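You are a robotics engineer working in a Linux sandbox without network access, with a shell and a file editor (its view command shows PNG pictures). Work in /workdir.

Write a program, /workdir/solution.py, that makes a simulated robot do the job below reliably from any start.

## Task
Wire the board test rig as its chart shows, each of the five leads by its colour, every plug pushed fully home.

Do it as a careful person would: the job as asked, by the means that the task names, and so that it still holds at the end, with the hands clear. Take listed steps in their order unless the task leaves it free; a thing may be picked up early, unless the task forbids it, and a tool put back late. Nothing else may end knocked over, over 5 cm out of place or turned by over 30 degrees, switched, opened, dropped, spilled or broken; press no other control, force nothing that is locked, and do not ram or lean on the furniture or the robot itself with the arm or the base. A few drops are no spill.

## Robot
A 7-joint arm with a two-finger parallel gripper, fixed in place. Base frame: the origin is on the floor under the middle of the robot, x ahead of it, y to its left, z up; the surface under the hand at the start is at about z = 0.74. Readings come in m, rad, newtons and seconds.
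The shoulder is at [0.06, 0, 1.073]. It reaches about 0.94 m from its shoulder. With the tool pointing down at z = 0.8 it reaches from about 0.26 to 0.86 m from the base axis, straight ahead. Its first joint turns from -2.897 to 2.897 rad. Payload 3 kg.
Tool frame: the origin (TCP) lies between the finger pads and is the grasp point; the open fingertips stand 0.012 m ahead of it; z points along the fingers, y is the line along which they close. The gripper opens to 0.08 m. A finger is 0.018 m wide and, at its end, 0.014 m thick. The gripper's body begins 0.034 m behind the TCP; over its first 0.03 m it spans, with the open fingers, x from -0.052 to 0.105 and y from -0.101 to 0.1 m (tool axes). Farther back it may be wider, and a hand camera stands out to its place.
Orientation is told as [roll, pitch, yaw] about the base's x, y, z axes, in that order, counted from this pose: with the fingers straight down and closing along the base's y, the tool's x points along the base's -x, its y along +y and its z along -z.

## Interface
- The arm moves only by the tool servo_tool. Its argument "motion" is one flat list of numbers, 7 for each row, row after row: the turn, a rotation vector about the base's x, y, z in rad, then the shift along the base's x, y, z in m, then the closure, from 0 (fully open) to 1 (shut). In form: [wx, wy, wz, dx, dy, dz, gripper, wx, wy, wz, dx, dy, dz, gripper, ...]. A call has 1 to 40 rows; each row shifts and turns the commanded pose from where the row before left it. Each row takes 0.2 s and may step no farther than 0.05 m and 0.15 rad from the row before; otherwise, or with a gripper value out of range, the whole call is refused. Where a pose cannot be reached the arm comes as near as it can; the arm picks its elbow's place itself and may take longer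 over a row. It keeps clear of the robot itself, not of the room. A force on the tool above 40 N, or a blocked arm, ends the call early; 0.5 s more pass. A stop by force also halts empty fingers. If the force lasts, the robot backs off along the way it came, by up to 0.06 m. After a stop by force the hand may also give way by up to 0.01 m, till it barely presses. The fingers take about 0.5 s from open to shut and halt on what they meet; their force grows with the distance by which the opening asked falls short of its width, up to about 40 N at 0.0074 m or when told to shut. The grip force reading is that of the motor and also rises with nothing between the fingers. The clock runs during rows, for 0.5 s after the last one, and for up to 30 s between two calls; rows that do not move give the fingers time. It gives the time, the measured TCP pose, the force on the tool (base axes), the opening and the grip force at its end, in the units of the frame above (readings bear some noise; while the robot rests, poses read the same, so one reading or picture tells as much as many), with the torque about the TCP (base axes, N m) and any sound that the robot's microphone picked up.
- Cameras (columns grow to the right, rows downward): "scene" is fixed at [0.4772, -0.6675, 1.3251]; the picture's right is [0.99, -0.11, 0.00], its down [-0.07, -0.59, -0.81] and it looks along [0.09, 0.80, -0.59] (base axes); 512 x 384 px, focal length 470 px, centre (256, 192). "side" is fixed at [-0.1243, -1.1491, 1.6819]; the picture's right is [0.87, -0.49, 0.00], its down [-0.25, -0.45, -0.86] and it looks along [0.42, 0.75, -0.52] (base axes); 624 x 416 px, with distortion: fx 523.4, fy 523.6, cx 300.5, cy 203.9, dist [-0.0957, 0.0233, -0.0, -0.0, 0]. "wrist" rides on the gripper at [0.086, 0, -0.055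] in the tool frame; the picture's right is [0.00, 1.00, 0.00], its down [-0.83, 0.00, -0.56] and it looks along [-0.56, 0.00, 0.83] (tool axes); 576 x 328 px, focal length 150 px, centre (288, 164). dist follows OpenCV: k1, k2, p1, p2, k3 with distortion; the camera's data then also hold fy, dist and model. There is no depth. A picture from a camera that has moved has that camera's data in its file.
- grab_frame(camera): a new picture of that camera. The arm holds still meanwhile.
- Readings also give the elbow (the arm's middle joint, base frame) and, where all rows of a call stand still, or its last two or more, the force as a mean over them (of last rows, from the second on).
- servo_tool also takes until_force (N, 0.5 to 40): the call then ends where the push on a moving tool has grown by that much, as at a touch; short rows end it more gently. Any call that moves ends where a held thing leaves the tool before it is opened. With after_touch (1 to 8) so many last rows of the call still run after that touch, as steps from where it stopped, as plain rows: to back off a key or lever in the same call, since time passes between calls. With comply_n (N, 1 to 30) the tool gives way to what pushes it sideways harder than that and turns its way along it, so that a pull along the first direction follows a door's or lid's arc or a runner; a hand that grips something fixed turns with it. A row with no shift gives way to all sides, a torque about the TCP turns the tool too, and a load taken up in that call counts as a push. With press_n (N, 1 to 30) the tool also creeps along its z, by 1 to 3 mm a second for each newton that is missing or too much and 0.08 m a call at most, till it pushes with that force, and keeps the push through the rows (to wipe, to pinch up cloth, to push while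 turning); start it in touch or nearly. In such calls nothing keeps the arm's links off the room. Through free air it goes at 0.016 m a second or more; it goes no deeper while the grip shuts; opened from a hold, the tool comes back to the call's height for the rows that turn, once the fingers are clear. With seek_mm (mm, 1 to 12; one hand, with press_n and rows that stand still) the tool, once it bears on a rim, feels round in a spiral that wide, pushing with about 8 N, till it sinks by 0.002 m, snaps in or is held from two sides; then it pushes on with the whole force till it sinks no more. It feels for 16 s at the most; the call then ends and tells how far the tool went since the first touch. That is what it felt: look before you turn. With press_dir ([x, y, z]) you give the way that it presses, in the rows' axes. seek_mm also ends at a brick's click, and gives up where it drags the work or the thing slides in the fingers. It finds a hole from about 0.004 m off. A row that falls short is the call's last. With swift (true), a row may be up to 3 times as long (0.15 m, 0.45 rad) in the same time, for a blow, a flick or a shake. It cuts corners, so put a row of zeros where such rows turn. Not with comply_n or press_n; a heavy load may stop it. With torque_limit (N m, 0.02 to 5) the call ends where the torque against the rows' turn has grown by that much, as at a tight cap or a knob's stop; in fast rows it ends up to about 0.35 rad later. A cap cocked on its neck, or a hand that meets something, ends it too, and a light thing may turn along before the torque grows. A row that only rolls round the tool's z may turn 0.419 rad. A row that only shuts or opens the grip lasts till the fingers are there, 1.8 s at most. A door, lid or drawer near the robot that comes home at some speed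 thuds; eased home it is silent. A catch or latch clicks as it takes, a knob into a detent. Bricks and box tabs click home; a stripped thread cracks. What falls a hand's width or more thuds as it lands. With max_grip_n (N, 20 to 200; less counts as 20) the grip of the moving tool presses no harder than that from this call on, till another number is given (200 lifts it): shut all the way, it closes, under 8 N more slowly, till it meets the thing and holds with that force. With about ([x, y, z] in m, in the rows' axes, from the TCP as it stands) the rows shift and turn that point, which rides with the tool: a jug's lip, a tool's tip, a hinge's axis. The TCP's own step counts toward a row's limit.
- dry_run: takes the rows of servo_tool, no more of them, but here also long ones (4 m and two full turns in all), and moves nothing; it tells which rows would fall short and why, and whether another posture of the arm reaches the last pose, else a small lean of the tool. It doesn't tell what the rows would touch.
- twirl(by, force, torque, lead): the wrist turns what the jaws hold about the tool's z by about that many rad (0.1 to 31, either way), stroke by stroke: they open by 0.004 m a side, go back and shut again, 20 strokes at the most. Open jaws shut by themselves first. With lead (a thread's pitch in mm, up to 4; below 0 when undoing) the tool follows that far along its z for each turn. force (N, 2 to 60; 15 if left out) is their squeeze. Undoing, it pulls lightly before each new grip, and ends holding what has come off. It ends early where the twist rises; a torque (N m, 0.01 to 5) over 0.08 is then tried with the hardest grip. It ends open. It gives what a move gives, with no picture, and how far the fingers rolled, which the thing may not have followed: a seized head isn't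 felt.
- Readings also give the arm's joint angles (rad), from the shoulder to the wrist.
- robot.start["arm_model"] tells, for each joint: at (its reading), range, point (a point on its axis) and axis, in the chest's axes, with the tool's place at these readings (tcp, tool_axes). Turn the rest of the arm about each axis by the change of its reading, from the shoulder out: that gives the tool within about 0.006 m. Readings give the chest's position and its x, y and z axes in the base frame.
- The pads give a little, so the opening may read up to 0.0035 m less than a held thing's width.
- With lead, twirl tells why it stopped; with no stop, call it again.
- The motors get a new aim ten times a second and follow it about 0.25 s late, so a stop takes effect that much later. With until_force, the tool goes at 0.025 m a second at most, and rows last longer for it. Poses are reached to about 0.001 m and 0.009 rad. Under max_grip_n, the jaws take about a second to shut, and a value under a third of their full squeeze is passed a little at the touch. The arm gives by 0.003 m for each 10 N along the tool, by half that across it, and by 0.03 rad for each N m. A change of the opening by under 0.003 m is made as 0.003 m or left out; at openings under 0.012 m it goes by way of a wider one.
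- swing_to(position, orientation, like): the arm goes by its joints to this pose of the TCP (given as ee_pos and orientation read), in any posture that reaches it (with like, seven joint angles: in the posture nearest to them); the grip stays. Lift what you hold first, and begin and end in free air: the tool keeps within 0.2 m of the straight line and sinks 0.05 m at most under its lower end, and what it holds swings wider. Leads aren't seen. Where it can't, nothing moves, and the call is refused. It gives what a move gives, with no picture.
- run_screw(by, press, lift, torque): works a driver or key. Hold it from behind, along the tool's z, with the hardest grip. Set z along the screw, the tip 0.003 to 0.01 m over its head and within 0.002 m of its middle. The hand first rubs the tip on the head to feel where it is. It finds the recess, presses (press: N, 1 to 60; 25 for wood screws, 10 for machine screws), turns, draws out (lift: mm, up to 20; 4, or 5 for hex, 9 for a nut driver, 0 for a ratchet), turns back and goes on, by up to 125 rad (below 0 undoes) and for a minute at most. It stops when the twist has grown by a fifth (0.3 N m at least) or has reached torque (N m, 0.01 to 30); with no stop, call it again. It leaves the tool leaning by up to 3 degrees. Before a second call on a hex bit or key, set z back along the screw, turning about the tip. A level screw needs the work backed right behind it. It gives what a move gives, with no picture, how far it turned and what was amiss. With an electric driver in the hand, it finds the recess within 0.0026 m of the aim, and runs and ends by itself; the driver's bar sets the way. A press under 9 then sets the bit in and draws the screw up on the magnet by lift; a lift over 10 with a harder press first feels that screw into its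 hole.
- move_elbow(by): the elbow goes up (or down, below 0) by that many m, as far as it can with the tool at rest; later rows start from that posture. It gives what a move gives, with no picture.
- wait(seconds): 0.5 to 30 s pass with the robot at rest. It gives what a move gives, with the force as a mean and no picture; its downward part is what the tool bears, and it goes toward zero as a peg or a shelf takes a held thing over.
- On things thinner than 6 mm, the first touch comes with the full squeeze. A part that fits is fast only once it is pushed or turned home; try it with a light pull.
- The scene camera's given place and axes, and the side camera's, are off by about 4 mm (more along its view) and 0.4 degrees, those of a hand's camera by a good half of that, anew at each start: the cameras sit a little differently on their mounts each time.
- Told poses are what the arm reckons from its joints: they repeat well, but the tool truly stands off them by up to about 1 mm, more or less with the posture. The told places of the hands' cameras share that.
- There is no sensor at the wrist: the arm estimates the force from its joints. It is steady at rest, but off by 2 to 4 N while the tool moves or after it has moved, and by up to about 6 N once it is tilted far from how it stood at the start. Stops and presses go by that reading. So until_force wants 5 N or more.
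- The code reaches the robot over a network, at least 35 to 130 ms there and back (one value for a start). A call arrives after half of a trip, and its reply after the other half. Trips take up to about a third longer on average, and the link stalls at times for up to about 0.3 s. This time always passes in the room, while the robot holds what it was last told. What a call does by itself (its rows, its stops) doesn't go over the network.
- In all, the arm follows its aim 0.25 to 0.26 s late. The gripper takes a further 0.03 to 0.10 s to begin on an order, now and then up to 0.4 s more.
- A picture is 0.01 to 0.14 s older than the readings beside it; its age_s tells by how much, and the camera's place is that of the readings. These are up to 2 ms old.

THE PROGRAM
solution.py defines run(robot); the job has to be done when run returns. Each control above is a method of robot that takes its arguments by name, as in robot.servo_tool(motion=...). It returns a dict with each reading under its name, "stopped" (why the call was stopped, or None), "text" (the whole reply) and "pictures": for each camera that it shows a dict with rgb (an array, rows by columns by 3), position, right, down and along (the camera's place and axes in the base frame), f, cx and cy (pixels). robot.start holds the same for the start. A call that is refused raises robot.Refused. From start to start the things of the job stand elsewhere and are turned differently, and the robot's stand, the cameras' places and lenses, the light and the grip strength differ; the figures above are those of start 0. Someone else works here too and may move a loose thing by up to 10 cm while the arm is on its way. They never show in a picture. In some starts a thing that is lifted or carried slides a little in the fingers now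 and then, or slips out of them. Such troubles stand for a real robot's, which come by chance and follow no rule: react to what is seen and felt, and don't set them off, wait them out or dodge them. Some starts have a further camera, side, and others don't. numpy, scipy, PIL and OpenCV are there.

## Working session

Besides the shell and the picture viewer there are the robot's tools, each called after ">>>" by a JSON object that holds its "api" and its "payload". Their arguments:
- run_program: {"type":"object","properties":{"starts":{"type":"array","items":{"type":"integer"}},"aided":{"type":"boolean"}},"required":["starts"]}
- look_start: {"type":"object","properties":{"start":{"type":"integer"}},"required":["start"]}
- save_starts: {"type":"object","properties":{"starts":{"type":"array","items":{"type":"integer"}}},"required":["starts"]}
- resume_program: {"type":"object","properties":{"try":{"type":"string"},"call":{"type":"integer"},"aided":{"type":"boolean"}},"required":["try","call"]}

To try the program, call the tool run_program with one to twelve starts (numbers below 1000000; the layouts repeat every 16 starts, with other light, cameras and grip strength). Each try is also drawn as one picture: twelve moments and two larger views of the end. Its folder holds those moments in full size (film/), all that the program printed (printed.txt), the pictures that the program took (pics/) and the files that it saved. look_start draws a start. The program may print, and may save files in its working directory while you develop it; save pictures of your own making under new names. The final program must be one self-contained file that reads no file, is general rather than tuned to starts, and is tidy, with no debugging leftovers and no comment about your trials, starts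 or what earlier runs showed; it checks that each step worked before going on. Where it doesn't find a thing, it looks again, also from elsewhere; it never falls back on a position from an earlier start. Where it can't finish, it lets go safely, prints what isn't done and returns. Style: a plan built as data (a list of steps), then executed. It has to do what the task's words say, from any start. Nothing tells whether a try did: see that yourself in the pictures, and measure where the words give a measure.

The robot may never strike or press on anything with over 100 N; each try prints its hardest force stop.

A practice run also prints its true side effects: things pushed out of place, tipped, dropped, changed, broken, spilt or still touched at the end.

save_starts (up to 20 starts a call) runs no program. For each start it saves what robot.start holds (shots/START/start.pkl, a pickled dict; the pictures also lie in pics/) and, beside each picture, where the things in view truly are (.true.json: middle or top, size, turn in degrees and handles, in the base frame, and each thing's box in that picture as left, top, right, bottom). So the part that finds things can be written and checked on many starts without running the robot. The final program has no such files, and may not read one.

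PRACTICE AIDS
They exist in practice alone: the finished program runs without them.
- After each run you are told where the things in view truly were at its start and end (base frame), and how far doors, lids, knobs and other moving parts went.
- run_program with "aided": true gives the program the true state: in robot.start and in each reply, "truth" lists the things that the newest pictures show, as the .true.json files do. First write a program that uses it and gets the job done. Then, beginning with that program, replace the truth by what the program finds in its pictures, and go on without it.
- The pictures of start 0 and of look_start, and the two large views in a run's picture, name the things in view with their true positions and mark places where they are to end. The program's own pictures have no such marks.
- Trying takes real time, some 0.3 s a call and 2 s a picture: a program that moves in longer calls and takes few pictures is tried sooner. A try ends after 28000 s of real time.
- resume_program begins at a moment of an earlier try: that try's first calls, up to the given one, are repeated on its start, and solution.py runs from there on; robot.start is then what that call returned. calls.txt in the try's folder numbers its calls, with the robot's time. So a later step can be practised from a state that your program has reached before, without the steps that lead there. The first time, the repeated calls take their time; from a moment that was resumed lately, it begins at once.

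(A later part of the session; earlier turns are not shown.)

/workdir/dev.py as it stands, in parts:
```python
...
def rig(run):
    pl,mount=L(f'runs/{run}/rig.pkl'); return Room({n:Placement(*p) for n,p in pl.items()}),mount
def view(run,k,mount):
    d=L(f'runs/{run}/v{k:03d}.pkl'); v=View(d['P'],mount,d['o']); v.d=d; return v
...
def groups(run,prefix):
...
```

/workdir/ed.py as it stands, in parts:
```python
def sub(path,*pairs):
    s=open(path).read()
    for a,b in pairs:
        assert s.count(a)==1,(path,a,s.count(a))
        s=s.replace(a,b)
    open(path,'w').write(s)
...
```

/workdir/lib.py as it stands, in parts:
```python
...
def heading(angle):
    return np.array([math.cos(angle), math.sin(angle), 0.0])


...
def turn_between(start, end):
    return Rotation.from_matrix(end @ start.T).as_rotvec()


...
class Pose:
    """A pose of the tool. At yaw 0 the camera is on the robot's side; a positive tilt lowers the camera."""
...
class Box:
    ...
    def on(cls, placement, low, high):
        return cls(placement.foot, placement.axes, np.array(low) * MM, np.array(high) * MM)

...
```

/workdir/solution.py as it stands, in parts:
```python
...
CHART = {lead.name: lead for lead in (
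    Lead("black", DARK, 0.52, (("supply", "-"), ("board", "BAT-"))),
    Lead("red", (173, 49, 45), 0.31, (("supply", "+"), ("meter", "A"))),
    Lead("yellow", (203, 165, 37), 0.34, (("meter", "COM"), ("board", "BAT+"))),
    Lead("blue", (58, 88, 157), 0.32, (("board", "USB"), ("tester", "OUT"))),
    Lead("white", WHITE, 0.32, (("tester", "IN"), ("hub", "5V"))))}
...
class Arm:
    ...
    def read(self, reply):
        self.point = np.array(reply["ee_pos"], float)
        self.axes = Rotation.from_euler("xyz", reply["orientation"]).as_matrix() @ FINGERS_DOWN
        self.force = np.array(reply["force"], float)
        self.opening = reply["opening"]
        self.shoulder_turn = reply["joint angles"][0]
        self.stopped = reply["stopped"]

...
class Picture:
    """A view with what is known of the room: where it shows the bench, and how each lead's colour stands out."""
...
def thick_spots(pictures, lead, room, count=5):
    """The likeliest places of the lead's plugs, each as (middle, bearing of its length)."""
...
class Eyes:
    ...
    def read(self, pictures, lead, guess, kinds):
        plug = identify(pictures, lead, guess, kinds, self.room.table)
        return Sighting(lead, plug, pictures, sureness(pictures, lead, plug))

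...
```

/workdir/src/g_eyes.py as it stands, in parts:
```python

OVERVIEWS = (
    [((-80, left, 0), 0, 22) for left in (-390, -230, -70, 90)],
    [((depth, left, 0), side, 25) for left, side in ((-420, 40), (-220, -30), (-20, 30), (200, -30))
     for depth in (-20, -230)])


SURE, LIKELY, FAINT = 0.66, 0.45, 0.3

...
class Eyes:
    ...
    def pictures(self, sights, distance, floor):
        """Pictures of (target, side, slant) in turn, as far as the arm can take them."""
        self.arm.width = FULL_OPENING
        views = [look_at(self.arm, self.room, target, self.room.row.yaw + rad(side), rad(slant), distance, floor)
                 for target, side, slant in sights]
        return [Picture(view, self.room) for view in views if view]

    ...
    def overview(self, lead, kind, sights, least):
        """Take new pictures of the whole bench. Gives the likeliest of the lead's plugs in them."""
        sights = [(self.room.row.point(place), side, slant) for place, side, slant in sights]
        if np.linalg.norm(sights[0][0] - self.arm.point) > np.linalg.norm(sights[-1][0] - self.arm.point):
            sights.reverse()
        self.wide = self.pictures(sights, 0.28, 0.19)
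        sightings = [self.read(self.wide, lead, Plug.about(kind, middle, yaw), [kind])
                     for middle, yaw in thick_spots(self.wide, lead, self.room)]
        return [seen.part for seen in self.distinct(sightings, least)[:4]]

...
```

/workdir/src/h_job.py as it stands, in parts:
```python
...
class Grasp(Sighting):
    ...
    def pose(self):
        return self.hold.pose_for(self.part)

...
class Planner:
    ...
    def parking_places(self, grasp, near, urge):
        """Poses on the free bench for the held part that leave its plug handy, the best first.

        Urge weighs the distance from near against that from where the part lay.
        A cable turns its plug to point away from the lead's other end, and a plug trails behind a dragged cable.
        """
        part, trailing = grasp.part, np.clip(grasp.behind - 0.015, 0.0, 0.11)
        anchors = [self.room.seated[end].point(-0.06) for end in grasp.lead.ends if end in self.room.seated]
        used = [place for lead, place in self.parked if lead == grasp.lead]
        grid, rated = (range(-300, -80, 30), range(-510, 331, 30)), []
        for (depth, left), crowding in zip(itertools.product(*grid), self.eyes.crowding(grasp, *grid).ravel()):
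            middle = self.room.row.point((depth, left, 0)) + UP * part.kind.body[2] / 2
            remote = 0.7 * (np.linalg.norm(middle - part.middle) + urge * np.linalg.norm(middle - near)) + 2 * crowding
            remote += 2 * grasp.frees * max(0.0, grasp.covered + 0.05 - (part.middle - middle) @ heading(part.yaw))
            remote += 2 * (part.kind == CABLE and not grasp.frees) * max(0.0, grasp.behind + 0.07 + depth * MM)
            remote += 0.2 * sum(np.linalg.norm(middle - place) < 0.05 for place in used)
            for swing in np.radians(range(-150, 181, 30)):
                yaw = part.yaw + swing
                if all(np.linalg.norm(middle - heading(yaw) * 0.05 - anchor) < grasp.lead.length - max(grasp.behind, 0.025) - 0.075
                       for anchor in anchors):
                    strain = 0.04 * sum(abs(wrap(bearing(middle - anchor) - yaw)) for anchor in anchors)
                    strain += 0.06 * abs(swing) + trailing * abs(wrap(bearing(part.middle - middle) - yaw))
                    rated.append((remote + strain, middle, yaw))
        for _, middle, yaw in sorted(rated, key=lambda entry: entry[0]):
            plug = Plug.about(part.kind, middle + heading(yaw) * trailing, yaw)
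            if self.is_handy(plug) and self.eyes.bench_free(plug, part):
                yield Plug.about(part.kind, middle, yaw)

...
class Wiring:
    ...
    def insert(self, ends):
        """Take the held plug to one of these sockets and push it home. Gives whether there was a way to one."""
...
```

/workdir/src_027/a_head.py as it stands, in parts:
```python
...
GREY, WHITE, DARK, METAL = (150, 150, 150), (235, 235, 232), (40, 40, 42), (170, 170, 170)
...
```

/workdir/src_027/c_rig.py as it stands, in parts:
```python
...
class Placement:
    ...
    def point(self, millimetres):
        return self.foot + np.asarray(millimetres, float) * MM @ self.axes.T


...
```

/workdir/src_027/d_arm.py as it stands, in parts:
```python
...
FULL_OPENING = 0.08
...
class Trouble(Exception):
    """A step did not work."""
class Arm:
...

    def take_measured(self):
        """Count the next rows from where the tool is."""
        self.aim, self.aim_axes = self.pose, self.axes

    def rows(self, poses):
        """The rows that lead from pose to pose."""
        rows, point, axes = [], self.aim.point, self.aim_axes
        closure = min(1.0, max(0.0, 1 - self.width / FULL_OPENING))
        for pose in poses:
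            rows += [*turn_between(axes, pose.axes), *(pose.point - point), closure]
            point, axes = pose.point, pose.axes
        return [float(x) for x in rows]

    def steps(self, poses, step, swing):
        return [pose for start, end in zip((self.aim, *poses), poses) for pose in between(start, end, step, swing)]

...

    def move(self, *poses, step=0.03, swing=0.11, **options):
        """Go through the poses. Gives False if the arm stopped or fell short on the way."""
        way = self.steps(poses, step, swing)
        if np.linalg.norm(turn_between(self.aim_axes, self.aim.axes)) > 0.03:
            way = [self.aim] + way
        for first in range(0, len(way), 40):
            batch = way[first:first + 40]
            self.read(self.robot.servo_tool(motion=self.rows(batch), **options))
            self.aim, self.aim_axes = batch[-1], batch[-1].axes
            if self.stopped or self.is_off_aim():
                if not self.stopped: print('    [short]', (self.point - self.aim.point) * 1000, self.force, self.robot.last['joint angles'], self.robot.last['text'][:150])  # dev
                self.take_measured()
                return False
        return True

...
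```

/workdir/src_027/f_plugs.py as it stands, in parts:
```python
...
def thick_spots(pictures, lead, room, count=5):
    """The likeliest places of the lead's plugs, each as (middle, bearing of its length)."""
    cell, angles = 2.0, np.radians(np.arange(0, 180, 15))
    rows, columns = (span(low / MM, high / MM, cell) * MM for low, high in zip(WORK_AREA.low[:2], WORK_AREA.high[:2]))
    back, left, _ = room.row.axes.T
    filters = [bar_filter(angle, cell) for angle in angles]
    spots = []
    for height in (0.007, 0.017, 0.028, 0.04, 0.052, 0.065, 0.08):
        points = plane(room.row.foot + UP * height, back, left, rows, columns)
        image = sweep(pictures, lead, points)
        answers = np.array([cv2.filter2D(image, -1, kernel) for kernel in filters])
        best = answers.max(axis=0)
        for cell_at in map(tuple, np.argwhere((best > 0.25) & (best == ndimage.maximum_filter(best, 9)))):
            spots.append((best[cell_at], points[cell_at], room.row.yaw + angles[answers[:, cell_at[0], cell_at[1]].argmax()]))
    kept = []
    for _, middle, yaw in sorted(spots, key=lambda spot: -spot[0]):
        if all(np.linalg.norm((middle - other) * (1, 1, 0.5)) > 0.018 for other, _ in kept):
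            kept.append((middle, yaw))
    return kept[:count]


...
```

```bash
cd /workdir && grep -v '^\. \|try \|in hand\|push\|touch 0' runs/028_start90/printed.txt | sed -n '/^connect yellow/,/^connect blue/p' | cut -c1-160; grep -v '^\. \|try \|in hand\|push' runs/028_start91/printed.txt | sed -n '/^connect black/,/^connect yellow/p' | cut -c1-160 | head -50
```

```text
connect yellow 1 0 507.9
    find 0.95 banana [-131, -138, 5] y51 d0 r0 #76 true-est [0.2, -0.6, 1.0] yaw -0 dip 0
    find 0.95 banana [-98, -165, 5] y51 d0 r0 #76 true-est [0.1, -0.6, 1.0] yaw -1 dip 0
    hover 0.93 banana [-98, -165, 5] y51 d0 r0 #77 true-est [0.1, -0.6, 1.0] yaw -1 dip 0
    grip 0.0111 42.5
    find 0.92 banana [-19, -156, 14] y169 d30 r-15 #85 true-est [0.3, 0.4, 1.0] yaw 18 dip 28
    shift grasp banana 0.0 skew 0.0 cov 0.0 1 0 [14.    0.    7.65]
    hover 0.89 banana [-19, -156, 14] y169 d30 r-15 #86 true-est [0.3, 0.4, 1.0] yaw 18 dip 28
    grip 0.0151 41.8
    aside [-210.  -90.    6.] 0
    find 0.96 banana [-76, -104, 14] y139 d32 r-16 #93 true-est [-0.2, -0.7, 0.1] yaw 47 dip 26
    hover 0.25 banana [-76, -104, 14] y139 d32 r-16 #94 true-est [1.1, -1.7, -6.7] yaw 121 dip 0
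Trouble in step ('connect', 'yellow', 1, 0): the plug is no longer where it was
connect yellow 1 0 719.7
    find 0.96 banana [-76, -101, 13] y144 d30 r-5 #101 true-est [1.1, -1.5, -1.0] yaw 73 dip 22
    hover 0.51 banana [-76, -101, 13] y144 d30 r-5 #102 true-est [1.4, -0.9, -5.4] yaw 148 dip 0
Trouble in step ('connect', 'yellow', 1, 0): the plug is no longer where it was
connect yellow 1 0 768.9
    find 0.96 banana [-76, -100, 11] y145 d21 r-1 #109 true-est [0.7, 0.2, -0.5] yaw 88 dip 19
    shift grasp banana 0.0 skew 0.0 cov 0.0 1 180 [-14.     0.     7.65]
    hover 0.92 banana [-76, -100, 11] y145 d21 r-1 #110 true-est [0.7, 0.2, -0.5] yaw 88 dip 17
    grip 0.0111 41.9
    aside [-210.  -30.    6.] 0
    find 0.95 banana [-136, -67, 5] y145 d0 r0 #117 true-est [-0.5, 0.1, 1.0] yaw 82 dip 0
    hover 0.77 banana [-136, -67, 5] y145 d0 r0 #118 true-est [-1.6, -0.8, 1.0] yaw 40 dip 0
    touch -0.2
    grip 0.0113 42.0
connect blue 0 1 930.5
connect black 0 86.4
    find 0.89 banana [-66, -59, 5] y-78 d0 r0 #25 true-est [0.9, 0.0, 0.6] yaw -0 dip 0
    find 0.85 banana [-25, -49, 5] y-78 d0 r0 #25 true-est [1.8, -0.7, 0.6] yaw -0 dip 0
    shift grasp cable 0.253 skew 0.0 cov 0.0 143 180 [-8.   0.   7.1]
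    touch 4.1
    grip 0.0 26.6
Trouble in step ('connect', 'black', 0): the fingers closed on nothing
connect black 0 147.4
    find 0.89 banana [-66, -59, 5] y-78 d0 r0 #32 true-est [1.2, 0.1, 0.6] yaw -0 dip 0
    find 0.86 banana [-25, -49, 5] y-78 d0 r0 #32 true-est [2.0, -0.7, 0.6] yaw -0 dip 0
    shift grasp cable 0.263 skew 0.0 cov 0.0 146 180 [-8.   0.   7.1]
    touch 0.4
    grip 0.0048 35.0
    aside [-300.  210.    2.] 30
    find 0.90 banana [-131, 64, 5] y-30 d0 r0 #39 true-est [0.5, -0.2, 0.6] yaw -0 dip 0
    find 0.90 banana [-106, 93, 5] y-31 d0 r0 #39 true-est [0.5, -0.1, 0.6] yaw 0 dip 0
    hover 0.87 banana [-106, 93, 5] y-31 d0 r0 #40 true-est [0.5, -0.1, 0.6] yaw 0 dip 0
    touch 4.7
    grip 0.0111 35.0
    aside [-90.  90.   6.] 0
    find 0.91 banana [-130, 64, 5] y-30 d0 r0 #47 true-est [0.3, -0.2, 0.6] yaw -0 dip 0
    find 0.90 banana [-89, 90, 5] y-31 d0 r0 #47 true-est [1.1, -0.0, 0.6] yaw 0 dip 0
    hover 0.88 banana [-89, 90, 5] y-31 d0 r0 #48 true-est [1.1, -0.0, 0.6] yaw 0 dip 0
    touch 0.3
    grip 0.0112 35.1
draw_out black (-130, -50, 0) 356.8
    find 0.91 banana [-129, 62, 5] y-28 d0 r0 #56 true-est [0.3, -0.7, 0.6] yaw -1 dip 0
connect red 0 1 392.8
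    find 0.96 banana [-175, 114, 5] y-65 d0 r0 #63 true-est [0.7, -0.7, 0.6] yaw -1 dip 0
    find 0.94 banana [-234, 86, 5] y-70 d0 r0 #63 true-est [0.8, -0.2, 0.6] yaw 0 dip 0
    hover 0.94 banana [-175, 114, 5] y-65 d0 r0 #64 true-est [0.7, -0.7, 0.6] yaw -1 dip 0
    touch 0.2
    grip 0.0112 34.8
    find 0.95 banana [-228, 53, 5] y-125 d0 r0 #72 true-est [0.7, -0.5, 0.6] yaw -0 dip 0
    hover 0.93 banana [-228, 53, 5] y-125 d0 r0 #73 true-est [0.7, -0.5, 0.6] yaw -0 dip 0
    touch 0.2
    grip 0.0112 35.3
set_aside black (-220, 90, 0) 566.7
    find 0.76 banana [-39, 31, 5] y-49 d0 r0 #89 true-est [1.3, -0.5, 0.6] yaw -1 dip 0
    shift grasp cable 0.098 skew 0.0 cov 0.005 79 180 [-8.   0.   7.1]
    grip 0.0026 35.1
    aside [-210.   90.    2.] 0
    find 0.90 banana [-137, 49, 5] y-35 d0 r0 #96 true-est [0.5, -0.3, 0.6] yaw -1 dip 0
connect yellow 1 0 696.6
connect black 0 1 1223.7
    find 0.90 banana [-137, 49, 5] y-35 d0 r0 #169 true-est [0.6, -0.4, 0.6] yaw -1 dip 0
    hover 0.88 banana [-137, 49, 5] y-35 d0 r0 #170 true-est [0.6, -0.4, 0.6] yaw -1 dip 0
    touch 0.2
    grip 0.0112 35.4
inspect hub 1321.2
```

```bash
cd /workdir && cp -r src src_028 && ./build.sh final && cat build.sh && awk 'length>120{print FILENAME": "FNR": "length}' src/*.py | head -40; echo; awk 'length>120{print FNR": "$0}' solution.py; python3 -m pyflakes solution.py 2>&1 | head; python3 - <<'EOF'
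import ast,re
src=open('/workdir/solution.py').read()
t=ast.parse(src)
names=[]
for n in ast.walk(t):
    if isinstance(n,(ast.FunctionDef,ast.ClassDef)): names.append(n.name)
for n in t.body:
    if isinstance(n,ast.Assign):
        for x in ast.walk(n.targets[0]):
            if isinstance(x,ast.Name): names.append(x.id)
print([n for n in set(names) if len(re.findall(r'\b'+n+r'\b',src))<2])
print(len(src.splitlines()))
EOF
cat src/b_geom.py src/c_rig.py
```

```text
#!/bin/bash
# ./build.sh final -> solution.py without "# dev" lines ; ./build.sh dev [FILE] -> sources + dev hook (+ FILE)
cd /workdir
if [ "$1" = final ]; then cat src/*.py | grep -v '  # dev$' > solution.py; else cat src/*.py dev_hook.py $2 > solution.py; fi
cat src/*.py | grep -v '  # dev$' > lib.py
python3 -c "import solution"
src/a_head.py: 65: 121
src/c_rig.py: 116: 129
src/d_arm.py: 73: 178
src/f_plugs.py: 113: 126
src/h_job.py: 50: 121
src/h_job.py: 166: 235
src/h_job.py: 199: 131
src/h_job.py: 218: 169
src/h_job.py: 233: 121
src/h_job.py: 338: 157
src/h_job.py: 389: 196
src/h_job.py: 482: 125

65:         ((52, 102, -52, 52, (50, 85, 55)), (60, 92, 50, 64, WHITE), (60, 92, -64, -50, WHITE), (6, 14, -55, -29, WHITE)),
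451:                                ((rows - first) / (0.01, 0.01, 0.01, 0.03)).ravel(), [(rows[:, 2].mean() - TABLE_Z) / (0.5 * MM)],
904:             spots.append((best[cell_at], points[cell_at], room.row.yaw + angles[answers[:, cell_at[0], cell_at[1]].argmax()]))
1313:     """The plug of one of these kinds that fits the fingers' opening, or None. A banana plug may be held by its edges."""
1460:                 if all(np.linalg.norm(middle - heading(yaw) * 0.05 - anchor) < grasp.lead.length - max(grasp.behind, 0.025) - 0.075
1493:             top, low = (Pose(row.point(place), arm.aim.yaw, tilt) for place in ((-220, first, height), (-220, last, 90)))
python3.13: No module named pyflakes
['run']
1836

# ---------------------------------------------------------------- geometry and pictures

FINGERS_DOWN = np.diag([-1.0, 1.0, -1.0])


def unit(vector):
    return np.asarray(vector, float) / np.linalg.norm(vector)


def heading(angle):
    return np.array([math.cos(angle), math.sin(angle), 0.0])


def bearing(vector):
    return math.atan2(vector[1], vector[0])


def wrap(angle):
    return (angle + math.pi) % (2 * math.pi) - math.pi


def turn(rotation_vector):
    return Rotation.from_rotvec(rotation_vector).as_matrix()


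def turn_between(start, end):
    return Rotation.from_matrix(end @ start.T).as_rotvec()


@dataclass(frozen=True)
class Pose:
    """A pose of the tool. At yaw 0 the camera is on the robot's side; a positive tilt lowers the camera."""
    point: np.ndarray
    yaw: float
    tilt: float = 0.0

    @property
    def axes(self):
        return turn(UP * self.yaw) @ turn([0.0, -self.tilt, 0.0]) @ FINGERS_DOWN

    def shifted(self, shift):
        return replace(self, point=self.point + shift)

    def at_height(self, height):
        return self.shifted(UP * (height - self.point[2]))

    def within_wrist(self):
        """The same pose, with the yaw that lies nearest to the middle of the wrist's range."""
        middle = bearing(self.point) + rad(45)
        return replace(self, yaw=middle + wrap(self.yaw - middle))

    def toward(self, other, share):
        return Pose(self.point + (other.point - self.point) * share, self.yaw + (other.yaw - self.yaw) * share,
                    self.tilt + (other.tilt - self.tilt) * share)


def between(start, end, step, swing):
    """Poses after start up to end, at most step (m) and swing (rad) apart."""
    angle = math.hypot(end.yaw - start.yaw, end.tilt - start.tilt)
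    count = max(1, math.ceil(max(np.linalg.norm(end.point - start.point) / step, angle / swing)))
    return [start.toward(end, k / count) for k in range(1, count + 1)]


@dataclass(frozen=True)
class Plug:
    """A plug's pose: the middle of its body's front, its pin's bearing and dip below level, and its roll."""
    kind: PlugKind
    shoulder: np.ndarray
    yaw: float
    dip: float = 0.0
    roll: float = 0.0

    @cached_property
    def axes(self):
        """Columns: along the pin, to its left, and above it."""
        return Rotation.from_euler("xyz", (self.roll, self.dip, self.yaw)).as_matrix()

    def point(self, ahead, left=0.0, above=0.0):
        return self.shoulder + self.axes @ (ahead, left, above)

    @property
    def middle(self):
        return self.point(-self.kind.body[0] / 2)

    @property
    def width(self):
        """How much room the body takes between fingers that close level on it."""
        return self.kind.body[1] * abs(math.cos(self.roll)) + self.kind.body[2] * abs(math.sin(self.roll))

    def shifted(self, shift):
        return replace(self, shoulder=self.shoulder + shift)

    @classmethod
    def about(cls, kind, middle, *angles):
        """The plug whose body has its middle there."""
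        plug = cls(kind, np.asarray(middle, float), *angles)
        return plug.shifted(plug.axes[:, 0] * kind.body[0] / 2)


@dataclass(frozen=True)
class Hold:
    """How a plug sits in the fingers: its shoulder in the tool's axes, and its pin's slope from the tool's x to z."""
    shoulder: np.ndarray
    slope: float

    @classmethod
    def of(cls, slope, back, above):
        """The hold whose grasp point lies back from the plug's shoulder and above its axis."""
        along = np.array([math.cos(slope), 0.0, math.sin(slope)])
        down = np.array([-along[2], 0.0, along[0]]) * math.copysign(1.0, along[0])
        return cls(along * back + down * above, slope)

    def as_gripped(self, tool, plug):
        """This hold as it turns out when the tool, where it is, closes on the plug."""
        return replace(self, shoulder=tool.axes.T @ (plug.shoulder - tool.point) * (1, 0, 1))

    def pose_for(self, plug):
        """The tool's pose that goes with this pose of the plug."""
        if self.slope < math.pi / 2:
            pose = Pose(plug.shoulder, plug.yaw + math.pi, plug.dip - self.slope)
        else:
            pose = Pose(plug.shoulder, plug.yaw, math.pi - self.slope - plug.dip)
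        return pose.shifted(-pose.axes @ self.shoulder).within_wrist()

    def plug_at(self, pose, kind):
        """The plug's pose that goes with this pose of the tool."""
        shoulder = pose.point + pose.axes @ self.shoulder
        if self.slope < math.pi / 2:
            return Plug(kind, shoulder, pose.yaw + math.pi, pose.tilt + self.slope)
        return Plug(kind, shoulder, pose.yaw, math.pi - self.slope - pose.tilt)


CAMERA_PLACE = np.array([0.086, 0.0, -0.055])
CAMERA_SLANT = rad(34.2)
CAMERA_AXES = np.array([[0.0, 1.0, 0.0], [-math.cos(CAMERA_SLANT), 0.0, -math.sin(CAMERA_SLANT)],
                        [-math.sin(CAMERA_SLANT), 0.0, math.cos(CAMERA_SLANT)]])


def looking_at(target, yaw, slant, distance):
    """The tool pose whose camera sees target from that distance, slant off the vertical, in the picture's middle."""
    sight = heading(yaw) * math.sin(slant) - UP * math.cos(slant)
    pose = Pose(target - sight * distance, yaw, slant - CAMERA_SLANT)
    return pose.shifted(-pose.axes @ CAMERA_PLACE).within_wrist()


def bench_colour(pixels):
    """The commonest light, nearly grey colour: the bench's."""
    light = pixels.mean(axis=1)
    tint = (pixels[:, [0, 2]] + 5) / (pixels[:, 1:2] + 5)
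    chosen = (np.abs(tint - 1).max(axis=1) < 0.35) & (light > 0.6 * np.percentile(light, 80))
    return np.median(pixels[chosen] if chosen.any() else pixels, axis=0).astype(np.float32)


def tones(rgb):
    """Brightness and two colour differences, weighted for matching drawings against pictures."""
    return rgb @ np.float32([[0.2, 1.0, 0.5], [0.3, -1.0, 0.5], [0.1, 0.0, -1.0]])


class View:
    """A wrist picture with the camera's pose, corrected by the mount's error (shift, turn) in the camera's axes."""

    def __init__(self, picture, mount, opening):
        self.focal = picture["f"]
        self.middle = np.array([picture["cx"], picture["cy"]]) - 0.5
        self.told_place = np.array(picture["position"], float)
        self.told_axes = Rotation.from_matrix([picture["right"], picture["down"], picture["along"]]).as_matrix()
        self.correct(mount)
        rgb = np.asarray(picture["rgb"], np.float32)
        self.room = self.clear_of_hand(rgb.shape[:2], opening)
        gain = GREY[0] / bench_colour(rgb[self.room > 0])
        self.rgb, self.brightest = rgb * gain, 248 * gain.mean()

    def correct(self, mount):
        self.place = self.told_place + self.told_axes.T @ mount[:3]
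        self.axes = turn(mount[3:]) @ self.told_axes

    def project(self, points):
        local = (points - self.place) @ self.axes.T
        return self.middle + self.focal * local[..., :2] / np.maximum(local[..., 2:], 1e-4)

    def ray(self, pixels):
        flat = (np.asarray(pixels, float) - self.middle) / self.focal
        return np.concatenate([flat, np.ones_like(flat[..., :1])], -1) @ self.axes

    def sample(self, image, points, outside=0.0):
        """The values of image (this view's size) at a 2-D array of points."""
        pixels = self.project(points).astype(np.float32)
        return cv2.remap(image, pixels[..., 0], pixels[..., 1], cv2.INTER_LINEAR, borderValue=(outside,) * 3)

    def clear_of_hand(self, shape, opening):
        """1 where the picture shows the room, 0 where it shows the fingers or the gripper's body."""
        mask = np.ones(shape, np.uint8)
        for side in (-1, 1):
            corners = [(x, side * (opening / 2 + y), z) for x in (-0.012, 0.013)
                       for y, z in ((-0.003, 0.016), (0.017, 0.016), (-0.003, -0.036), (0.032, -0.036))]
            local = (np.array(corners) - CAMERA_PLACE) @ CAMERA_AXES.T
            outline = self.middle + self.focal * local[:, :2] / local[:, 2:]
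            cv2.fillConvexPoly(mask, cv2.convexHull(outline.round().astype(np.int32)), 0)
        mask[int(self.middle[1] + 0.62 * self.focal):] = 0
        return mask.astype(np.float32)


def plane(origin, row_axis, column_axis, rows, columns):
    """Points of a plane as a 2-D array, at the given distances along its two axes."""
    return origin + rows[:, None, None] * row_axis + columns[None, :, None] * column_axis


def span(low, high, step):
    return low + step * np.arange(round((high - low) / step) + 1)


def best_match(image, template):
    """The correlation of the best match and its (row, column), to a fraction of a cell."""
    score = cv2.matchTemplate(image, template, cv2.TM_CCOEFF_NORMED)
    peak = np.array(np.unravel_index(score.argmax(), score.shape))
    place = peak.astype(float)
    for axis, step in enumerate(np.eye(2, dtype=int)):
        if 0 < peak[axis] < score.shape[axis] - 1:
            before, here, after = score[tuple(peak - step)], score[tuple(peak)], score[tuple(peak + step)]
            place[axis] += 0.5 * (before - after) / min(before - 2 * here + after, -1e-9)
    return float(score.max()), place


# ---------------------------------------------------------------- the rig

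@dataclass
class Placement:
    """Where an instrument stands: the middle of its front's foot, and the bearing from its front to its back."""
    foot: np.ndarray
    yaw: float

    @property
    def axes(self):
        return turn(UP * self.yaw)

    def point(self, millimetres):
        return self.foot + np.asarray(millimetres, float) * MM @ self.axes.T


def top_template(model, eye, cell):
    """A drawing of an instrument as seen from eye (mm, its own axes), in the plane of its top, with its first cell."""
    depth, width, height = model.size
    top = np.array([(back, left) for back in (0, depth) for left in (-width / 2, width / 2)])
    outline = np.concatenate([top, top + (eye[:2] - top) * height / eye[2]])
    rows, columns = (span(low - 9, high + 9, cell) for low, high in zip(outline.min(axis=0), outline.max(axis=0)))
    first = np.array([rows[0], columns[0]])
    back, left = np.meshgrid(rows, columns, indexing="ij")
    image = np.full(back.shape + (3,), GREY, np.float32)
    hull = cv2.convexHull(((outline - first)[:, ::-1] / cell).round().astype(np.int32))
    cv2.fillConvexPoly(image, hull, [0.7 * level for level in model.colour])
    for near, far, right_end, left_end, colour in ((0, depth, -width / 2, width / 2, model.colour),) + model.marks:
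        image[(back >= near) & (back <= far) & (left >= right_end) & (left <= left_end)] = colour
    for socket in model.sockets.values():
        if socket.on_top:
            image[np.hypot(back - socket.place[0], left - socket.place[1]) < 8.5] = socket.colour
    return cv2.GaussianBlur(image, (0, 0), 0.8), first


def match_top(view, model, guess, reach, turns, cell):
    """Search for an instrument within reach (mm) of a guessed placement. Gives (score, placement)."""
    template, first = top_template(model, (view.place - guess.foot) @ guess.axes / MM, cell)
    cells = round(reach / cell)
    rows, columns = (first[k] + cell * np.arange(-cells, template.shape[k] + cells) for k in range(2))
    image = tones(np.where(view.room[..., None] > 0, view.rgb, np.float32(GREY[0])))
    best = (-1.0, guess)
    for by in np.radians(turns):
        frame = Placement(guess.foot, guess.yaw + by)
        points = plane(frame.point((0, 0, model.size[2])), *frame.axes.T[:2], rows * MM, columns * MM)
        score, place = best_match(view.sample(image, points), tones(template))
        if score > best[0]:
            best = (score, Placement(frame.point((*(place - cells) * cell, 0)), frame.yaw))
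    return best


def socket_template(model, socket, cell, blur):
    """A drawing of a socket with a little of the face around it."""
    if socket.kind == "banana":
        rows = columns = span(-10.5, 10.5, cell)
        radius = np.hypot(*np.meshgrid(rows, columns, indexing="ij"))
        layers = (radius < 8.3, socket.colour), (radius < 3.8, METAL), (radius < 2.1, (15, 15, 15))
    else:
        width, height = PORT_OPENINGS[socket.kind]
        rows, columns = span(-4.5, 4.5, cell), span(-width / 2 - 4.5, width / 2 + 4.5, cell)
        up, across = np.abs(np.meshgrid(rows, columns, indexing="ij"))
        outside = np.maximum(up - height / 2, across - width / 2)
        layers = (outside < 1.2, METAL), (outside < 0, (15, 15, 15))
    face = model.marks[0][4] if model.colour == ORANGE else model.colour
    image = np.full((len(rows), len(columns), 3), face, np.float32)
    for where, colour in layers:
        image[where] = colour
    return cv2.GaussianBlur(image, (0, 0), blur / cell), rows, columns


def spot_socket(view, model, socket, placement, reach):
    """The pixel at which the view shows a socket that is expected within reach (mm), or None."""
    cell = 0.25
    middle, (back, left, up) = placement.point(socket.place), placement.axes.T
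    normal, row_axis = (up, back) if socket.on_top else (-back, up)
    sight = view.place - middle
    distance = np.linalg.norm(sight)
    if distance > 0.2 or sight @ normal < 0.5 * distance or unit(sight) @ view.axes[2] > -0.75:
        return None
    template, rows, columns = socket_template(model, socket, cell, 0.8 * distance / view.focal / MM)
    around = [span(axis[0] - reach, axis[-1] + reach, cell) * MM for axis in (rows, columns)]
    score, place = best_match(view.sample(view.rgb, plane(middle, row_axis, left, *around)), template)
    shift = place * cell - reach
    found = middle + (shift[0] * row_axis + shift[1] * left) * MM
    seen = view.sample(view.room, plane(found, row_axis, left, rows * MM, columns * MM))
    if score < 0.55 or np.abs(shift).max() > reach - cell or seen.min() < 0.5:
        return None
    return view.project(found)


def adjust(views, placements, mount, reach):
    """Fit the placements and the camera's mount to the sockets seen in all views.

    Gives the placements, the mount and, for each instrument, how many sightings agree with the fit.
    """
    names = list(placements)
    sightings = [(view, name, socket, pixel) for view in views for name in names
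                 for socket in INSTRUMENTS[name].sockets.values()
                 if (pixel := spot_socket(view, INSTRUMENTS[name], socket, placements[name], reach)) is not None]
    first = np.array([[*placements[name].foot, placements[name].yaw] for name in names])

    def unpack(x):
        for view in views:
            view.correct(x[:6])
        return {name: Placement(row[:3], row[3]) for name, row in zip(names, x[6:].reshape(-1, 4))}

    def misses(x):
        placed = unpack(x)
        return np.array([view.project(placed[name].point(socket.place)) - pixel
                         for view, name, socket, pixel in sightings]).reshape(-1, 2)

    def residuals(x):
        rows = x[6:].reshape(-1, 4)
        return np.concatenate([misses(x).ravel() / 0.3, x[:3] / (2.5 * MM), x[3:6] / 0.005,
                               ((rows - first) / (0.01, 0.01, 0.01, 0.03)).ravel(), [(rows[:, 2].mean() - TABLE_Z) / (0.5 * MM)],
                               ((rows[:, 2:] - rows[:, 2:].mean(axis=0)) / (0.4 * MM, 0.003)).ravel()])

    fit = least_squares(residuals, np.concatenate([mount, first.ravel()]), loss="soft_l1", x_scale=MM)
    agreeing = np.linalg.norm(misses(fit.x), axis=1) < 1.2
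    counts = {name: sum(good and seen[1] == name for good, seen in zip(agreeing, sightings)) for name in names}
    return unpack(fit.x), fit.x[:6], counts
```

```bash
cd /workdir && cat > /tmp/e.py <<'EOF'
import sys; sys.path.insert(0,'/workdir')
from ed import *
sub('src/a_head.py',("""        ((52, 102, -52, 52, (50, 85, 55)), (60, 92, 50, 64, WHITE), (60, 92, -64, -50, WHITE), (6, 14, -55, -29, WHITE)),
""","""        ((52, 102, -52, 52, (50, 85, 55)), (60, 92, 50, 64, WHITE), (60, 92, -64, -50, WHITE),
         (6, 14, -55, -29, WHITE)),
"""))
sub('src/c_rig.py',("""((rows - first) / (0.01, 0.01, 0.01, 0.03)).ravel(), [(rows""","""((rows - first) / (0.01, 0.01, 0.01, 0.03)).ravel(),
                               [(rows"""))
sub('src/f_plugs.py',("""        for cell_at in map(tuple, np.argwhere((best > 0.25) & (best == ndimage.maximum_filter(best, 9)))):
            spots.append((best[cell_at], points[cell_at], room.row.yaw + angles[answers[:, cell_at[0], cell_at[1]].argmax()]))
""","""        peaks = (best > 0.25) & (best == ndimage.maximum_filter(best, 9))
        spots += zip(best[peaks], points[peaks], room.row.yaw + angles[answers[:, peaks].argmax(axis=0)])
"""))
sub('src/d_arm.py',
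("""        closure = min(1.0, max(0.0, 1 - self.width / FULL_OPENING))
""",""),
("*(pose.point - point), closure]","*(pose.point - point), self.closure]"),
("""    def take_measured(self):""","""    @property
    def closure(self):
        return min(1.0, max(0.0, 1 - self.width / FULL_OPENING))

    def take_measured(self):"""),
("""        way = self.steps(poses, step, swing)
        if np.linalg.norm(turn_between(self.aim_axes, self.aim.axes)) > 0.03:
            way = [self.aim] + way
""","""        self.square_up()
        way = self.steps(poses, step, swing)
"""),
("""    def move(self, *poses""","""    def square_up(self):
        \"\"\"Turn out any sideways lean that the tool has taken on.\"\"\"
        lean = turn_between(self.aim_axes, self.aim.axes)
        if np.linalg.norm(lean) > 0.03:
            count = math.ceil(np.linalg.norm(lean) / 0.1)
            self.robot.servo_tool(motion=[float(x) for x in (*lean / count, 0, 0, 0, self.closure)] * count)
            self.aim_axes = self.aim.axes

    def move(self, *poses"""),
)
sub('src/g_eyes.py',("""        self.wide = self.pictures(sights, 0.28, 0.19)
""","""        pictures = self.pictures(sights, 0.28, 0.19)
        if len(pictures) < 2:
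            raise Trouble("there is no way to look over the bench")
        self.wide = pictures
"""),("\n\n\nOVERVIEWS","\n\n# ---------------------------------------------------------------- looking for plugs\n\nOVERVIEWS") if open('src/g_eyes.py').read().startswith('\n\n\nOVERVIEWS') else ("SURE, LIKELY, FAINT = 0.66","SURE, LIKELY, FAINT = 0.66"))
sub('src/h_job.py',
('''"""The plug of one of these kinds that fits the fingers' opening, or None. A banana plug may be held by its edges."""''',
 '''"""The plug of one of these kinds that fits the fingers' opening, or None. A banana plug may be held on edge."""'''),
("""        used = [place for lead, place in self.parked if lead == grasp.lead]
""","""        used = [place for lead, place in self.parked if lead == grasp.lead]
        reach = grasp.lead.length - max(grasp.behind, 0.025) - 0.075
"""),
("""                if all(np.linalg.norm(middle - heading(yaw) * 0.05 - anchor) < grasp.lead.length - max(grasp.behind, 0.025) - 0.075
                       for anchor in anchors):
""","""                if all(np.linalg.norm(middle - heading(yaw) * 0.05 - anchor) < reach for anchor in anchors):
"""),
("""            top, low = (Pose(row.point(place), arm.aim.yaw, tilt) for place in ((-220, first, height), (-220, last, 90)))
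""","""            top = Pose(row.point((-220, first, height)), arm.aim.yaw, tilt)
            low = replace(top, point=row.point((-220, last, 90)))
"""),
)
EOF
python3 /tmp/e.py; head -c 300 src/g_eyes.py | cat -A | head -12; for f in src/*.py; do echo "$f: $(head -3 $f | cat -A | cut -c1-30 | tr '\n' '|')  ... $(tail -2 $f | cat -A | cut -c1-30| tr '\n' '|')"; done
```

```text
$
$
OVERVIEWS = ($
    [((-80, left, 0), 0, 22) for left in (-390, -230, -70, 90)],$
    [((depth, left, 0), side, 25) for left, side in ((-420, 40), (-220, -30), (-20, 30), (200, -30))$
     for depth in (-20, -230)])$
$
$
SURE, LIKELY, FAINT = 0.66, 0.45, 0.3$
$
$
@dataclass(frozen=True)$
src/a_head.py: """Wire the board test rig as |$|The wrist camera finds the fiv|  ... LEAD_IN = {end: lead for lead |$|
src/b_geom.py: $|# ----------------------------|$|  ...     return float(score.max()),|$|
src/c_rig.py: $|# ----------------------------|$|  ...     return unpack(fit.x), fit.|$|
src/c_room.py: $|# ----------------------------|$|  ...                     yield way$|                    break$|
src/d_arm.py: $|# ----------------------------|$|  ...         return View(picture, s|$|
src/e_survey.py: $|# ----------------------------|$|  ...     raise Trouble("the sockets|$|
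src/f_plugs.py: $|# ----------------------------|$|  ...         lasts.append(marks[(ot|    return float(np.median(las|
src/g_eyes.py: $|$|OVERVIEWS = ($|  ...                 doubtful = [en|        return doubtful$|
src/h_job.py: $|$|# ----------------------------|  ...     print("Not done: " + "; ".|    print('END', robot.last['c|
```

```bash
cd /workdir && python3 - <<'EOF'
p='src/g_eyes.py'; s=open(p).read()
s=s.replace('\n\nOVERVIEWS = (','\n\n# ---------------------------------------------------------------- looking over the bench\n\nOVERVIEWS = (',1).replace("-230)])\n\n\nSURE","-230)])\nSURE")
open(p,'w').write(s)
EOF
./build.sh final && python3 - <<'EOF'
import re
s=open('/workdir/solution.py').read()
s=re.sub(r'\n+(# -{20,})',r'\n\n\n\1',s)
print([ (m.start(), s[m.start()-40:m.end()+40]) for m in re.finditer(r'\n{4,}',s)])
EOF
grep -n -B3 '^# ----' solution.py | cat -A | cut -c1-60 | head -60; awk 'length>120' solution.py; grep -n "dev\b\|print(" solution.py; python3 t_do.py | head -5; python3 - <<'EOF'
import sys; sys.path.insert(0,'/workdir')
from dev import *
r='028_start91'; room,mount=rig(r)
g=groups(r,'find')[0][1][:4]
pics=[Picture(view(r,k,mount),room) for k in g]
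print([(m.round(3).tolist(),round(y,2)) for m,y in thick_spots(pics,CHART['red'],room)])
EOF
```

```text
[]
19-TABLE_Z = 0.74$
20-rad = math.radians$
21-$
22:# -------------------------------------------------------
--$
112-LEAD_IN = {end: lead for lead in CHART.values() for end 
113-$
114-$
115:# ------------------------------------------------------
--$
335-    return float(score.max()), place$
336-$
337-$
338:# ------------------------------------------------------
--$
459-    return unpack(fit.x), fit.x[:6], counts$
460-$
461-$
462:# ------------------------------------------------------
--$
577-                    yield way$
578-                    break$
579-$
580:# ------------------------------------------------------
--$
721-        return View(picture, self.mount, self.opening)$
722-$
723-$
724:# ------------------------------------------------------
--$
802-    raise Trouble("the sockets of these were not found: 
803-$
804-$
805:# ------------------------------------------------------
--$
1097-    return float(np.median(lasts))$
1098-$
1099-$
1100:# -----------------------------------------------------
--$
1278-        return doubtful$
1279-$
1280-$
1281:# -----------------------------------------------------
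--$
1805-                self.back_off()$
1806-$
1807-$
1808:# -----------------------------------------------------
1836:            print(f"Trouble in step {step}: {trouble}")
1852:    print("Not done: " + "; ".join(missing) if missing else "All ten plugs are home.")
024_start48 0.85 0.0 1.3 [(106, 0.063, np.float64(0.8), [-35.0, -5.0, 3.0]), (106, 0.063, np.float64(0.8), [-35.0, -5.0, 3.0]), (121, 0.103, np.float64(-0.8), [-43.0, 34.0, 2.0])]
     [-180.0, -0.0, 2.0] 0
     [-180.0, -0.0, 2.0] 30
     [-210.0, 30.0, 2.0] 0
024_start49 0.82 0.0 1.6 [(101, 0.063, np.float64(0.8), [-49.0, 5.0, 4.0]), (103, 0.063, np.float64(0.8), [-49.0, 5.0, 4.0]), (108, 0.053, np.float64(0.8), [-46.0, -4.0, 5.0])]
[([0.356, 0.541, 0.747], np.float64(2.36)), ([0.393, 0.56, 0.747], np.float64(2.36)), ([0.51, 0.593, 0.78], np.float64(1.57)), ([0.468, 0.635, 0.78], np.float64(1.57)), ([0.293, 0.681, 0.747], np.float64(0.78))]
```

```bash
cd /workdir && cat > build.sh <<'EOF'
#!/bin/bash
# ./build.sh final -> solution.py without "# dev" lines ; ./build.sh dev [FILE] -> sources + dev hook (+ FILE)
cd /workdir
cat src/*.py | grep -v '  # dev$' | python3 -c "
import re,sys
sys.stdout.write(re.sub(r'\n+(# -{20,})',r'\n\n\n\1',sys.stdin.read()))" > lib.py
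if [ "$1" = final ]; then cp lib.py solution.py; else cat src/*.py dev_hook.py $2 > solution.py; fi
python3 -c "import solution"
EOF
./build.sh final; ls runs/028_start91 | grep -v '^v[0-9]'; ls runs/028_start91/film runs/028_start91/pics | head -30; tail -3 runs/028_start91/calls.txt; ls runs | tail -8
```

```text
calls.txt
film
film.png
pics
printed.txt
rig.pkl
solution.py
runs/028_start91/film:
00_0s.png
01_50s.png
02_91s.png
03_156s.png
04_237s.png
05_335s.png
06_463s.png
07_636s.png
08_828s.png
09_1025s.png
10_1209s.png
11_1387s.png

runs/028_start91/pics:
000_scene.json
000_scene.png
000_side.json
000_side.png
000_wrist.json
000_wrist.png
003_wrist.json
003_wrist.png
008_wrist.json
008_wrist.png
012_wrist.json
012_wrist.png
017_wrist.json
017_wrist.png
021_wrist.json
1208 1379.7 s dry_run
1209 1386.5 s servo_tool
1210 1387.3 s swing_to
027_start70
027_start75
027_start89
028_start77
028_start78
028_start86
028_start90
028_start91
```

>>> {"api": "run_program", "payload": {"starts": [100,101,102,103,104], "aided": false}}

```text
start 100: the program ran to its end; ended at 1263 s after 1079 calls; force stops 0; side effects: none; picture: runs/029_start100/film.png
truly, at the start (base frame, m): red test lead middle [0.222, 0.414, 0.743]; red banana plug middle [0.311, 0.369, 0.746], turned -104.0 degrees; red banana plug middle [0.322, 0.41, 0.746], turned -104.0 degrees; yellow test lead middle [0.504, 0.329, 0.743]; yellow banana plug middle [0.442, 0.376, 0.746], turned 29.0 degrees; yellow banana plug middle [0.479, 0.397, 0.746], turned 29.0 degrees; black test lead middle [0.289, 0.549, 0.742]; black banana plug middle [0.39, 0.435, 0.746], turned -130.0 degrees; black banana plug middle [0.417, 0.467, 0.746], turned -130.0 degrees; white usb lead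 middle [0.691, 0.204, 0.742]; white wide usb plug middle [0.596, 0.221, 0.744], turned 67.0 degrees; white small usb plug middle [0.612, 0.26, 0.744], turned 67.0 degrees; blue usb lead middle [0.611, 0.227, 0.744]; blue wide usb plug middle [0.542, 0.299, 0.744], turned 31.0 degrees; blue small usb plug middle [0.579, 0.32, 0.744], turned 31.0 degrees
truly, at the end (base frame, m): red test lead middle [0.38, 0.585, 0.776]; red banana plug middle [0.434, 0.603, 0.787], turned 135.0 degrees; red banana plug middle [0.376, 0.662, 0.766], turned -45.0 degrees; yellow test lead middle [0.479, 0.571, 0.829]; yellow banana plug middle [0.455, 0.582, 0.787], turned 179.0 degrees; yellow banana plug middle [0.539, 0.509, 0.779], turned 135.0 degrees; black test lead middle [0.421, 0.565, 0.777]; black banana plug middle [0.322, 0.716, 0.766], turned -45.0 degrees; black banana plug middle [0.566, 0.482, 0.779], turned 135.0 degrees; white usb lead middle [0.671, 0.234, 0.747]; white wide usb plug middle [0.748, 0.274, 0.754], turned -45.0 degrees; white small usb plug middle [0.692, 0.329, 0.753], turned -45.0 degrees; blue usb lead middle [0.578, 0.326, 0.748]; blue wide usb plug middle [0.661, 0.36, 0.753], turned -45.0 degrees; blue small usb plug middle [0.583, 0.424, 0.753], turned -45.0 degrees
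All ten plugs are home.

start 101: the program ran to its end; ended at 1393 s after 1179 calls; force stops 0; side effects: none; picture: runs/029_start101/film.png
truly, at the start (base frame, m): red test lead middle [0.297, 0.467, 0.743]; red banana plug middle [0.347, 0.381, 0.746], turned -138.0 degrees; red banana plug middle [0.378, 0.409, 0.746], turned -138.0 degrees; yellow test lead middle [0.479, 0.269, 0.743]; yellow banana plug middle [0.387, 0.32, 0.746], turned 50.0 degrees; yellow banana plug middle [0.414, 0.352, 0.746], turned 50.0 degrees; black test lead middle [0.358, 0.536, 0.742]; black banana plug middle [0.497, 0.475, 0.746], turned -106.0 degrees; black banana plug middle [0.509, 0.516, 0.746], turned -106.0 degrees; white usb lead middle [0.67, 0.134, 0.742]; white wide usb plug middle [0.604, 0.205, 0.744], turned 30.0 degrees; white small usb plug middle [0.64, 0.226, 0.744], turned 30.0 degrees; blue usb lead middle [0.649, 0.374, 0.742]; blue wide usb plug middle [0.565, 0.431, 0.744], turned 44.0 degrees; blue small usb plug middle [0.596, 0.46, 0.744], turned 44.0 degrees
truly, at the end (base frame, m): red test lead middle [0.414, 0.62, 0.777]; red banana plug middle [0.469, 0.638, 0.787], turned 136.0 degrees; red banana plug middle [0.411, 0.697, 0.766], turned -45.0 degrees; yellow test lead middle [0.564, 0.613, 0.842]; yellow banana plug middle [0.49, 0.617, 0.787], turned -90.0 degrees; yellow banana plug middle [0.575, 0.544, 0.779], turned 133.0 degrees; black test lead middle [0.455, 0.599, 0.78]; black banana plug middle [0.358, 0.751, 0.766], turned -45.0 degrees; black banana plug middle [0.602, 0.517, 0.779], turned 135.0 degrees; white usb lead middle [0.71, 0.268, 0.747]; white wide usb plug middle [0.783, 0.309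, 0.754], turned -45.0 degrees; white small usb plug middle [0.728, 0.364, 0.753], turned -44.0 degrees; blue usb lead middle [0.627, 0.354, 0.753]; blue wide usb plug middle [0.697, 0.396, 0.753], turned 135.0 degrees; blue small usb plug middle [0.619, 0.459, 0.753], turned 137.0 degrees
All ten plugs are home.

start 102: the program ran to its end; ended at 1399 s after 1214 calls; force stops 0; side effects: none; picture: runs/029_start102/film.png
truly, at the start (base frame, m): red test lead middle [0.288, 0.566, 0.743]; red banana plug middle [0.32, 0.472, 0.746], turned -150.0 degrees; red banana plug middle [0.356, 0.493, 0.746], turned -150.0 degrees; yellow test lead middle [0.448, 0.185, 0.743]; yellow banana plug middle [0.382, 0.266, 0.746], turned 28.0 degrees; yellow banana plug middle [0.419, 0.286, 0.746], turned 27.0 degrees; black test lead middle [0.391, 0.584, 0.742]; black banana plug middle [0.459, 0.449, 0.746], turned -145.0 degrees; black banana plug middle [0.494, 0.473, 0.746], turned -145.0 degrees; white usb lead middle [0.664, 0.171, 0.744]; white wide usb plug middle [0.57, 0.195, 0.744], turned 64.0 degrees; white small usb plug middle [0.59, 0.232, 0.744], turned 63.0 degrees; blue usb lead middle [0.681, 0.235, 0.743]; blue wide usb plug middle [0.619, 0.317, 0.744], turned 27.0 degrees; blue small usb plug middle [0.656, 0.331, 0.744], turned 24.0 degrees
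truly, at the end (base frame, m): red test lead middle [0.41, 0.546, 0.787]; red banana plug middle [0.469, 0.567, 0.787], turned 136.0 degrees; red banana plug middle [0.412, 0.627, 0.766], turned -45.0 degrees; yellow test lead middle [0.563, 0.543, 0.842]; yellow banana plug middle [0.49, 0.547, 0.787], turned -91.0 degrees; yellow banana plug middle [0.575, 0.473, 0.779], turned 135.0 degrees; black test lead middle [0.44, 0.511, 0.778]; black banana plug middle [0.602, 0.446, 0.779], turned 135.0 degrees; black banana plug middle [0.358, 0.68, 0.766], turned -45.0 degrees; white usb lead middle [0.717, 0.196, 0.747]; white wide usb plug middle [0.783, 0.238, 0.754], turned -45.0 degrees; white small usb plug middle [0.728, 0.293, 0.753], turned -45.0 degrees; blue usb lead middle [0.621, 0.287, 0.747]; blue wide usb plug middle [0.697, 0.325, 0.753], turned -45.0 degrees; blue small usb plug middle [0.618, 0.389, 0.753], turned -45.0 degrees
All ten plugs are home.

start 103: the program ran to its end; ended at 1987 s after 1750 calls; force stops 0; side effects: none; picture: runs/029_start103/film.png
truly, at the start (base frame, m): red test lead middle [0.388, 0.145, 0.743]; red banana plug middle [0.417, 0.049, 0.746], turned -151.0 degrees; red banana plug middle [0.454, 0.069, 0.746], turned -151.0 degrees; yellow test lead middle [0.52, -0.029, 0.743]; yellow banana plug middle [0.519, 0.076, 0.746], turned -11.0 degrees; yellow banana plug middle [0.56, 0.068, 0.746], turned -11.0 degrees; black test lead middle [0.597, 0.131, 0.742]; black banana plug middle [0.576, -0.02, 0.746], turned -180.0 degrees; black banana plug middle [0.618, -0.02, 0.746], turned -180.0 degrees; white usb lead middle [0.492, -0.29, 0.742]; white wide usb plug middle [0.514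, -0.196, 0.744], turned -26.0 degrees; white small usb plug middle [0.552, -0.214, 0.744], turned -26.0 degrees; blue usb lead middle [0.597, -0.271, 0.742]; blue wide usb plug middle [0.603, -0.169, 0.744], turned -15.0 degrees; blue small usb plug middle [0.643, -0.181, 0.744], turned -15.0 degrees
truly, at the end (base frame, m): red test lead middle [0.646, 0.185, 0.777]; red banana plug middle [0.683, 0.169, 0.787], turned 94.0 degrees; red banana plug middle [0.684, 0.252, 0.766], turned -90.0 degrees; yellow test lead middle [0.686, 0.071, 0.794]; yellow banana plug middle [0.683, 0.14, 0.787], turned -140.0 degrees; yellow banana plug middle [0.691, 0.028, 0.779], turned 86.0 degrees; black test lead middle [0.647, 0.168, 0.772]; black banana plug middle [0.691, -0.01, 0.779], turned 0.0 degrees; black banana plug middle [0.684, 0.328, 0.766], turned -89.0 degrees; white usb lead middle [0.588, -0.253, 0.747]; white wide usb plug middle [0.672, -0.285, 0.753], turned -90.0 degrees; white small usb plug middle [0.672, -0.207, 0.753], turned -90.0 degrees; blue usb lead middle [0.58, -0.117, 0.747]; blue wide usb plug middle [0.673, -0.163, 0.753], turned -90.0 degrees; blue small usb plug middle [0.662, -0.062, 0.753], turned -90.0 degrees
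Trouble in step ('connect', 'black', 0, 1): the arm fell short of its goal
Trouble in step ('connect', 'black', 0, 1): the plug did not go in
All ten plugs are home.

start 104: the program ran to its end; ended at 1574 s after 1312 calls; force stops 1, the hardest at 40 N; side effects: none; picture: runs/029_start104/film.png
truly, at the start (base frame, m): red test lead middle [0.577, 0.175, 0.743]; red banana plug middle [0.529, 0.088, 0.746], turned 163.0 degrees; red banana plug middle [0.569, 0.076, 0.746], turned 163.0 degrees; yellow test lead middle [0.474, -0.109, 0.743]; yellow banana plug middle [0.439, -0.01, 0.746], turned 8.0 degrees; yellow banana plug middle [0.481, -0.004, 0.746], turned 8.0 degrees; black test lead middle [0.623, 0.066, 0.742]; black banana plug middle [0.592, -0.083, 0.746], turned 176.0 degrees; black banana plug middle [0.634, -0.086, 0.746], turned 176.0 degrees; white usb lead middle [0.532, -0.429, 0.742]; white wide usb plug middle [0.523, -0.332, 0.744], turned -7.0 degrees; white small usb plug middle [0.565, -0.338, 0.744], turned -7.0 degrees; blue usb lead middle [0.606, -0.408, 0.742]; blue wide usb plug middle [0.614, -0.307, 0.744], turned -17.0 degrees; blue small usb plug middle [0.655, -0.319, 0.744], turned -17.0 degrees
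truly, at the end (base frame, m): red test lead middle [0.649, 0.087, 0.786]; red banana plug middle [0.684, 0.152, 0.766], turned -90.0 degrees; red banana plug middle [0.683, 0.069, 0.787], turned 90.0 degrees; yellow test lead middle [0.733, -0.015, 0.838]; yellow banana plug middle [0.683, 0.04, 0.787], turned -134.0 degrees; yellow banana plug middle [0.691, -0.072, 0.779], turned 90.0 degrees; black test lead middle [0.65, 0.08, 0.782]; black banana plug middle [0.691, -0.11, 0.779], turned 90.0 degrees; black banana plug middle [0.684, 0.228, 0.766], turned -90.0 degrees; white usb lead middle [0.585, -0.347, 0.747]; white wide usb plug middle [0.673, -0.385, 0.754], turned -90.0 degrees; white small usb plug middle [0.672, -0.307, 0.753], turned -90.0 degrees; blue usb lead middle [0.58, -0.219, 0.747]; blue wide usb plug middle [0.673, -0.263, 0.753], turned -90.0 degrees; blue small usb plug middle [0.662, -0.162, 0.753], turned -90.0 degrees
Trouble in step ('connect', 'blue', 0, 1): the fingers did not get down beside the plug
Trouble in step ('connect', 'white', 0, 1): the fingers did not get down beside the plug
Trouble in step ('connect', 'white', 0, 1): the fingers did not get down beside the plug
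All ten plugs are home.
```

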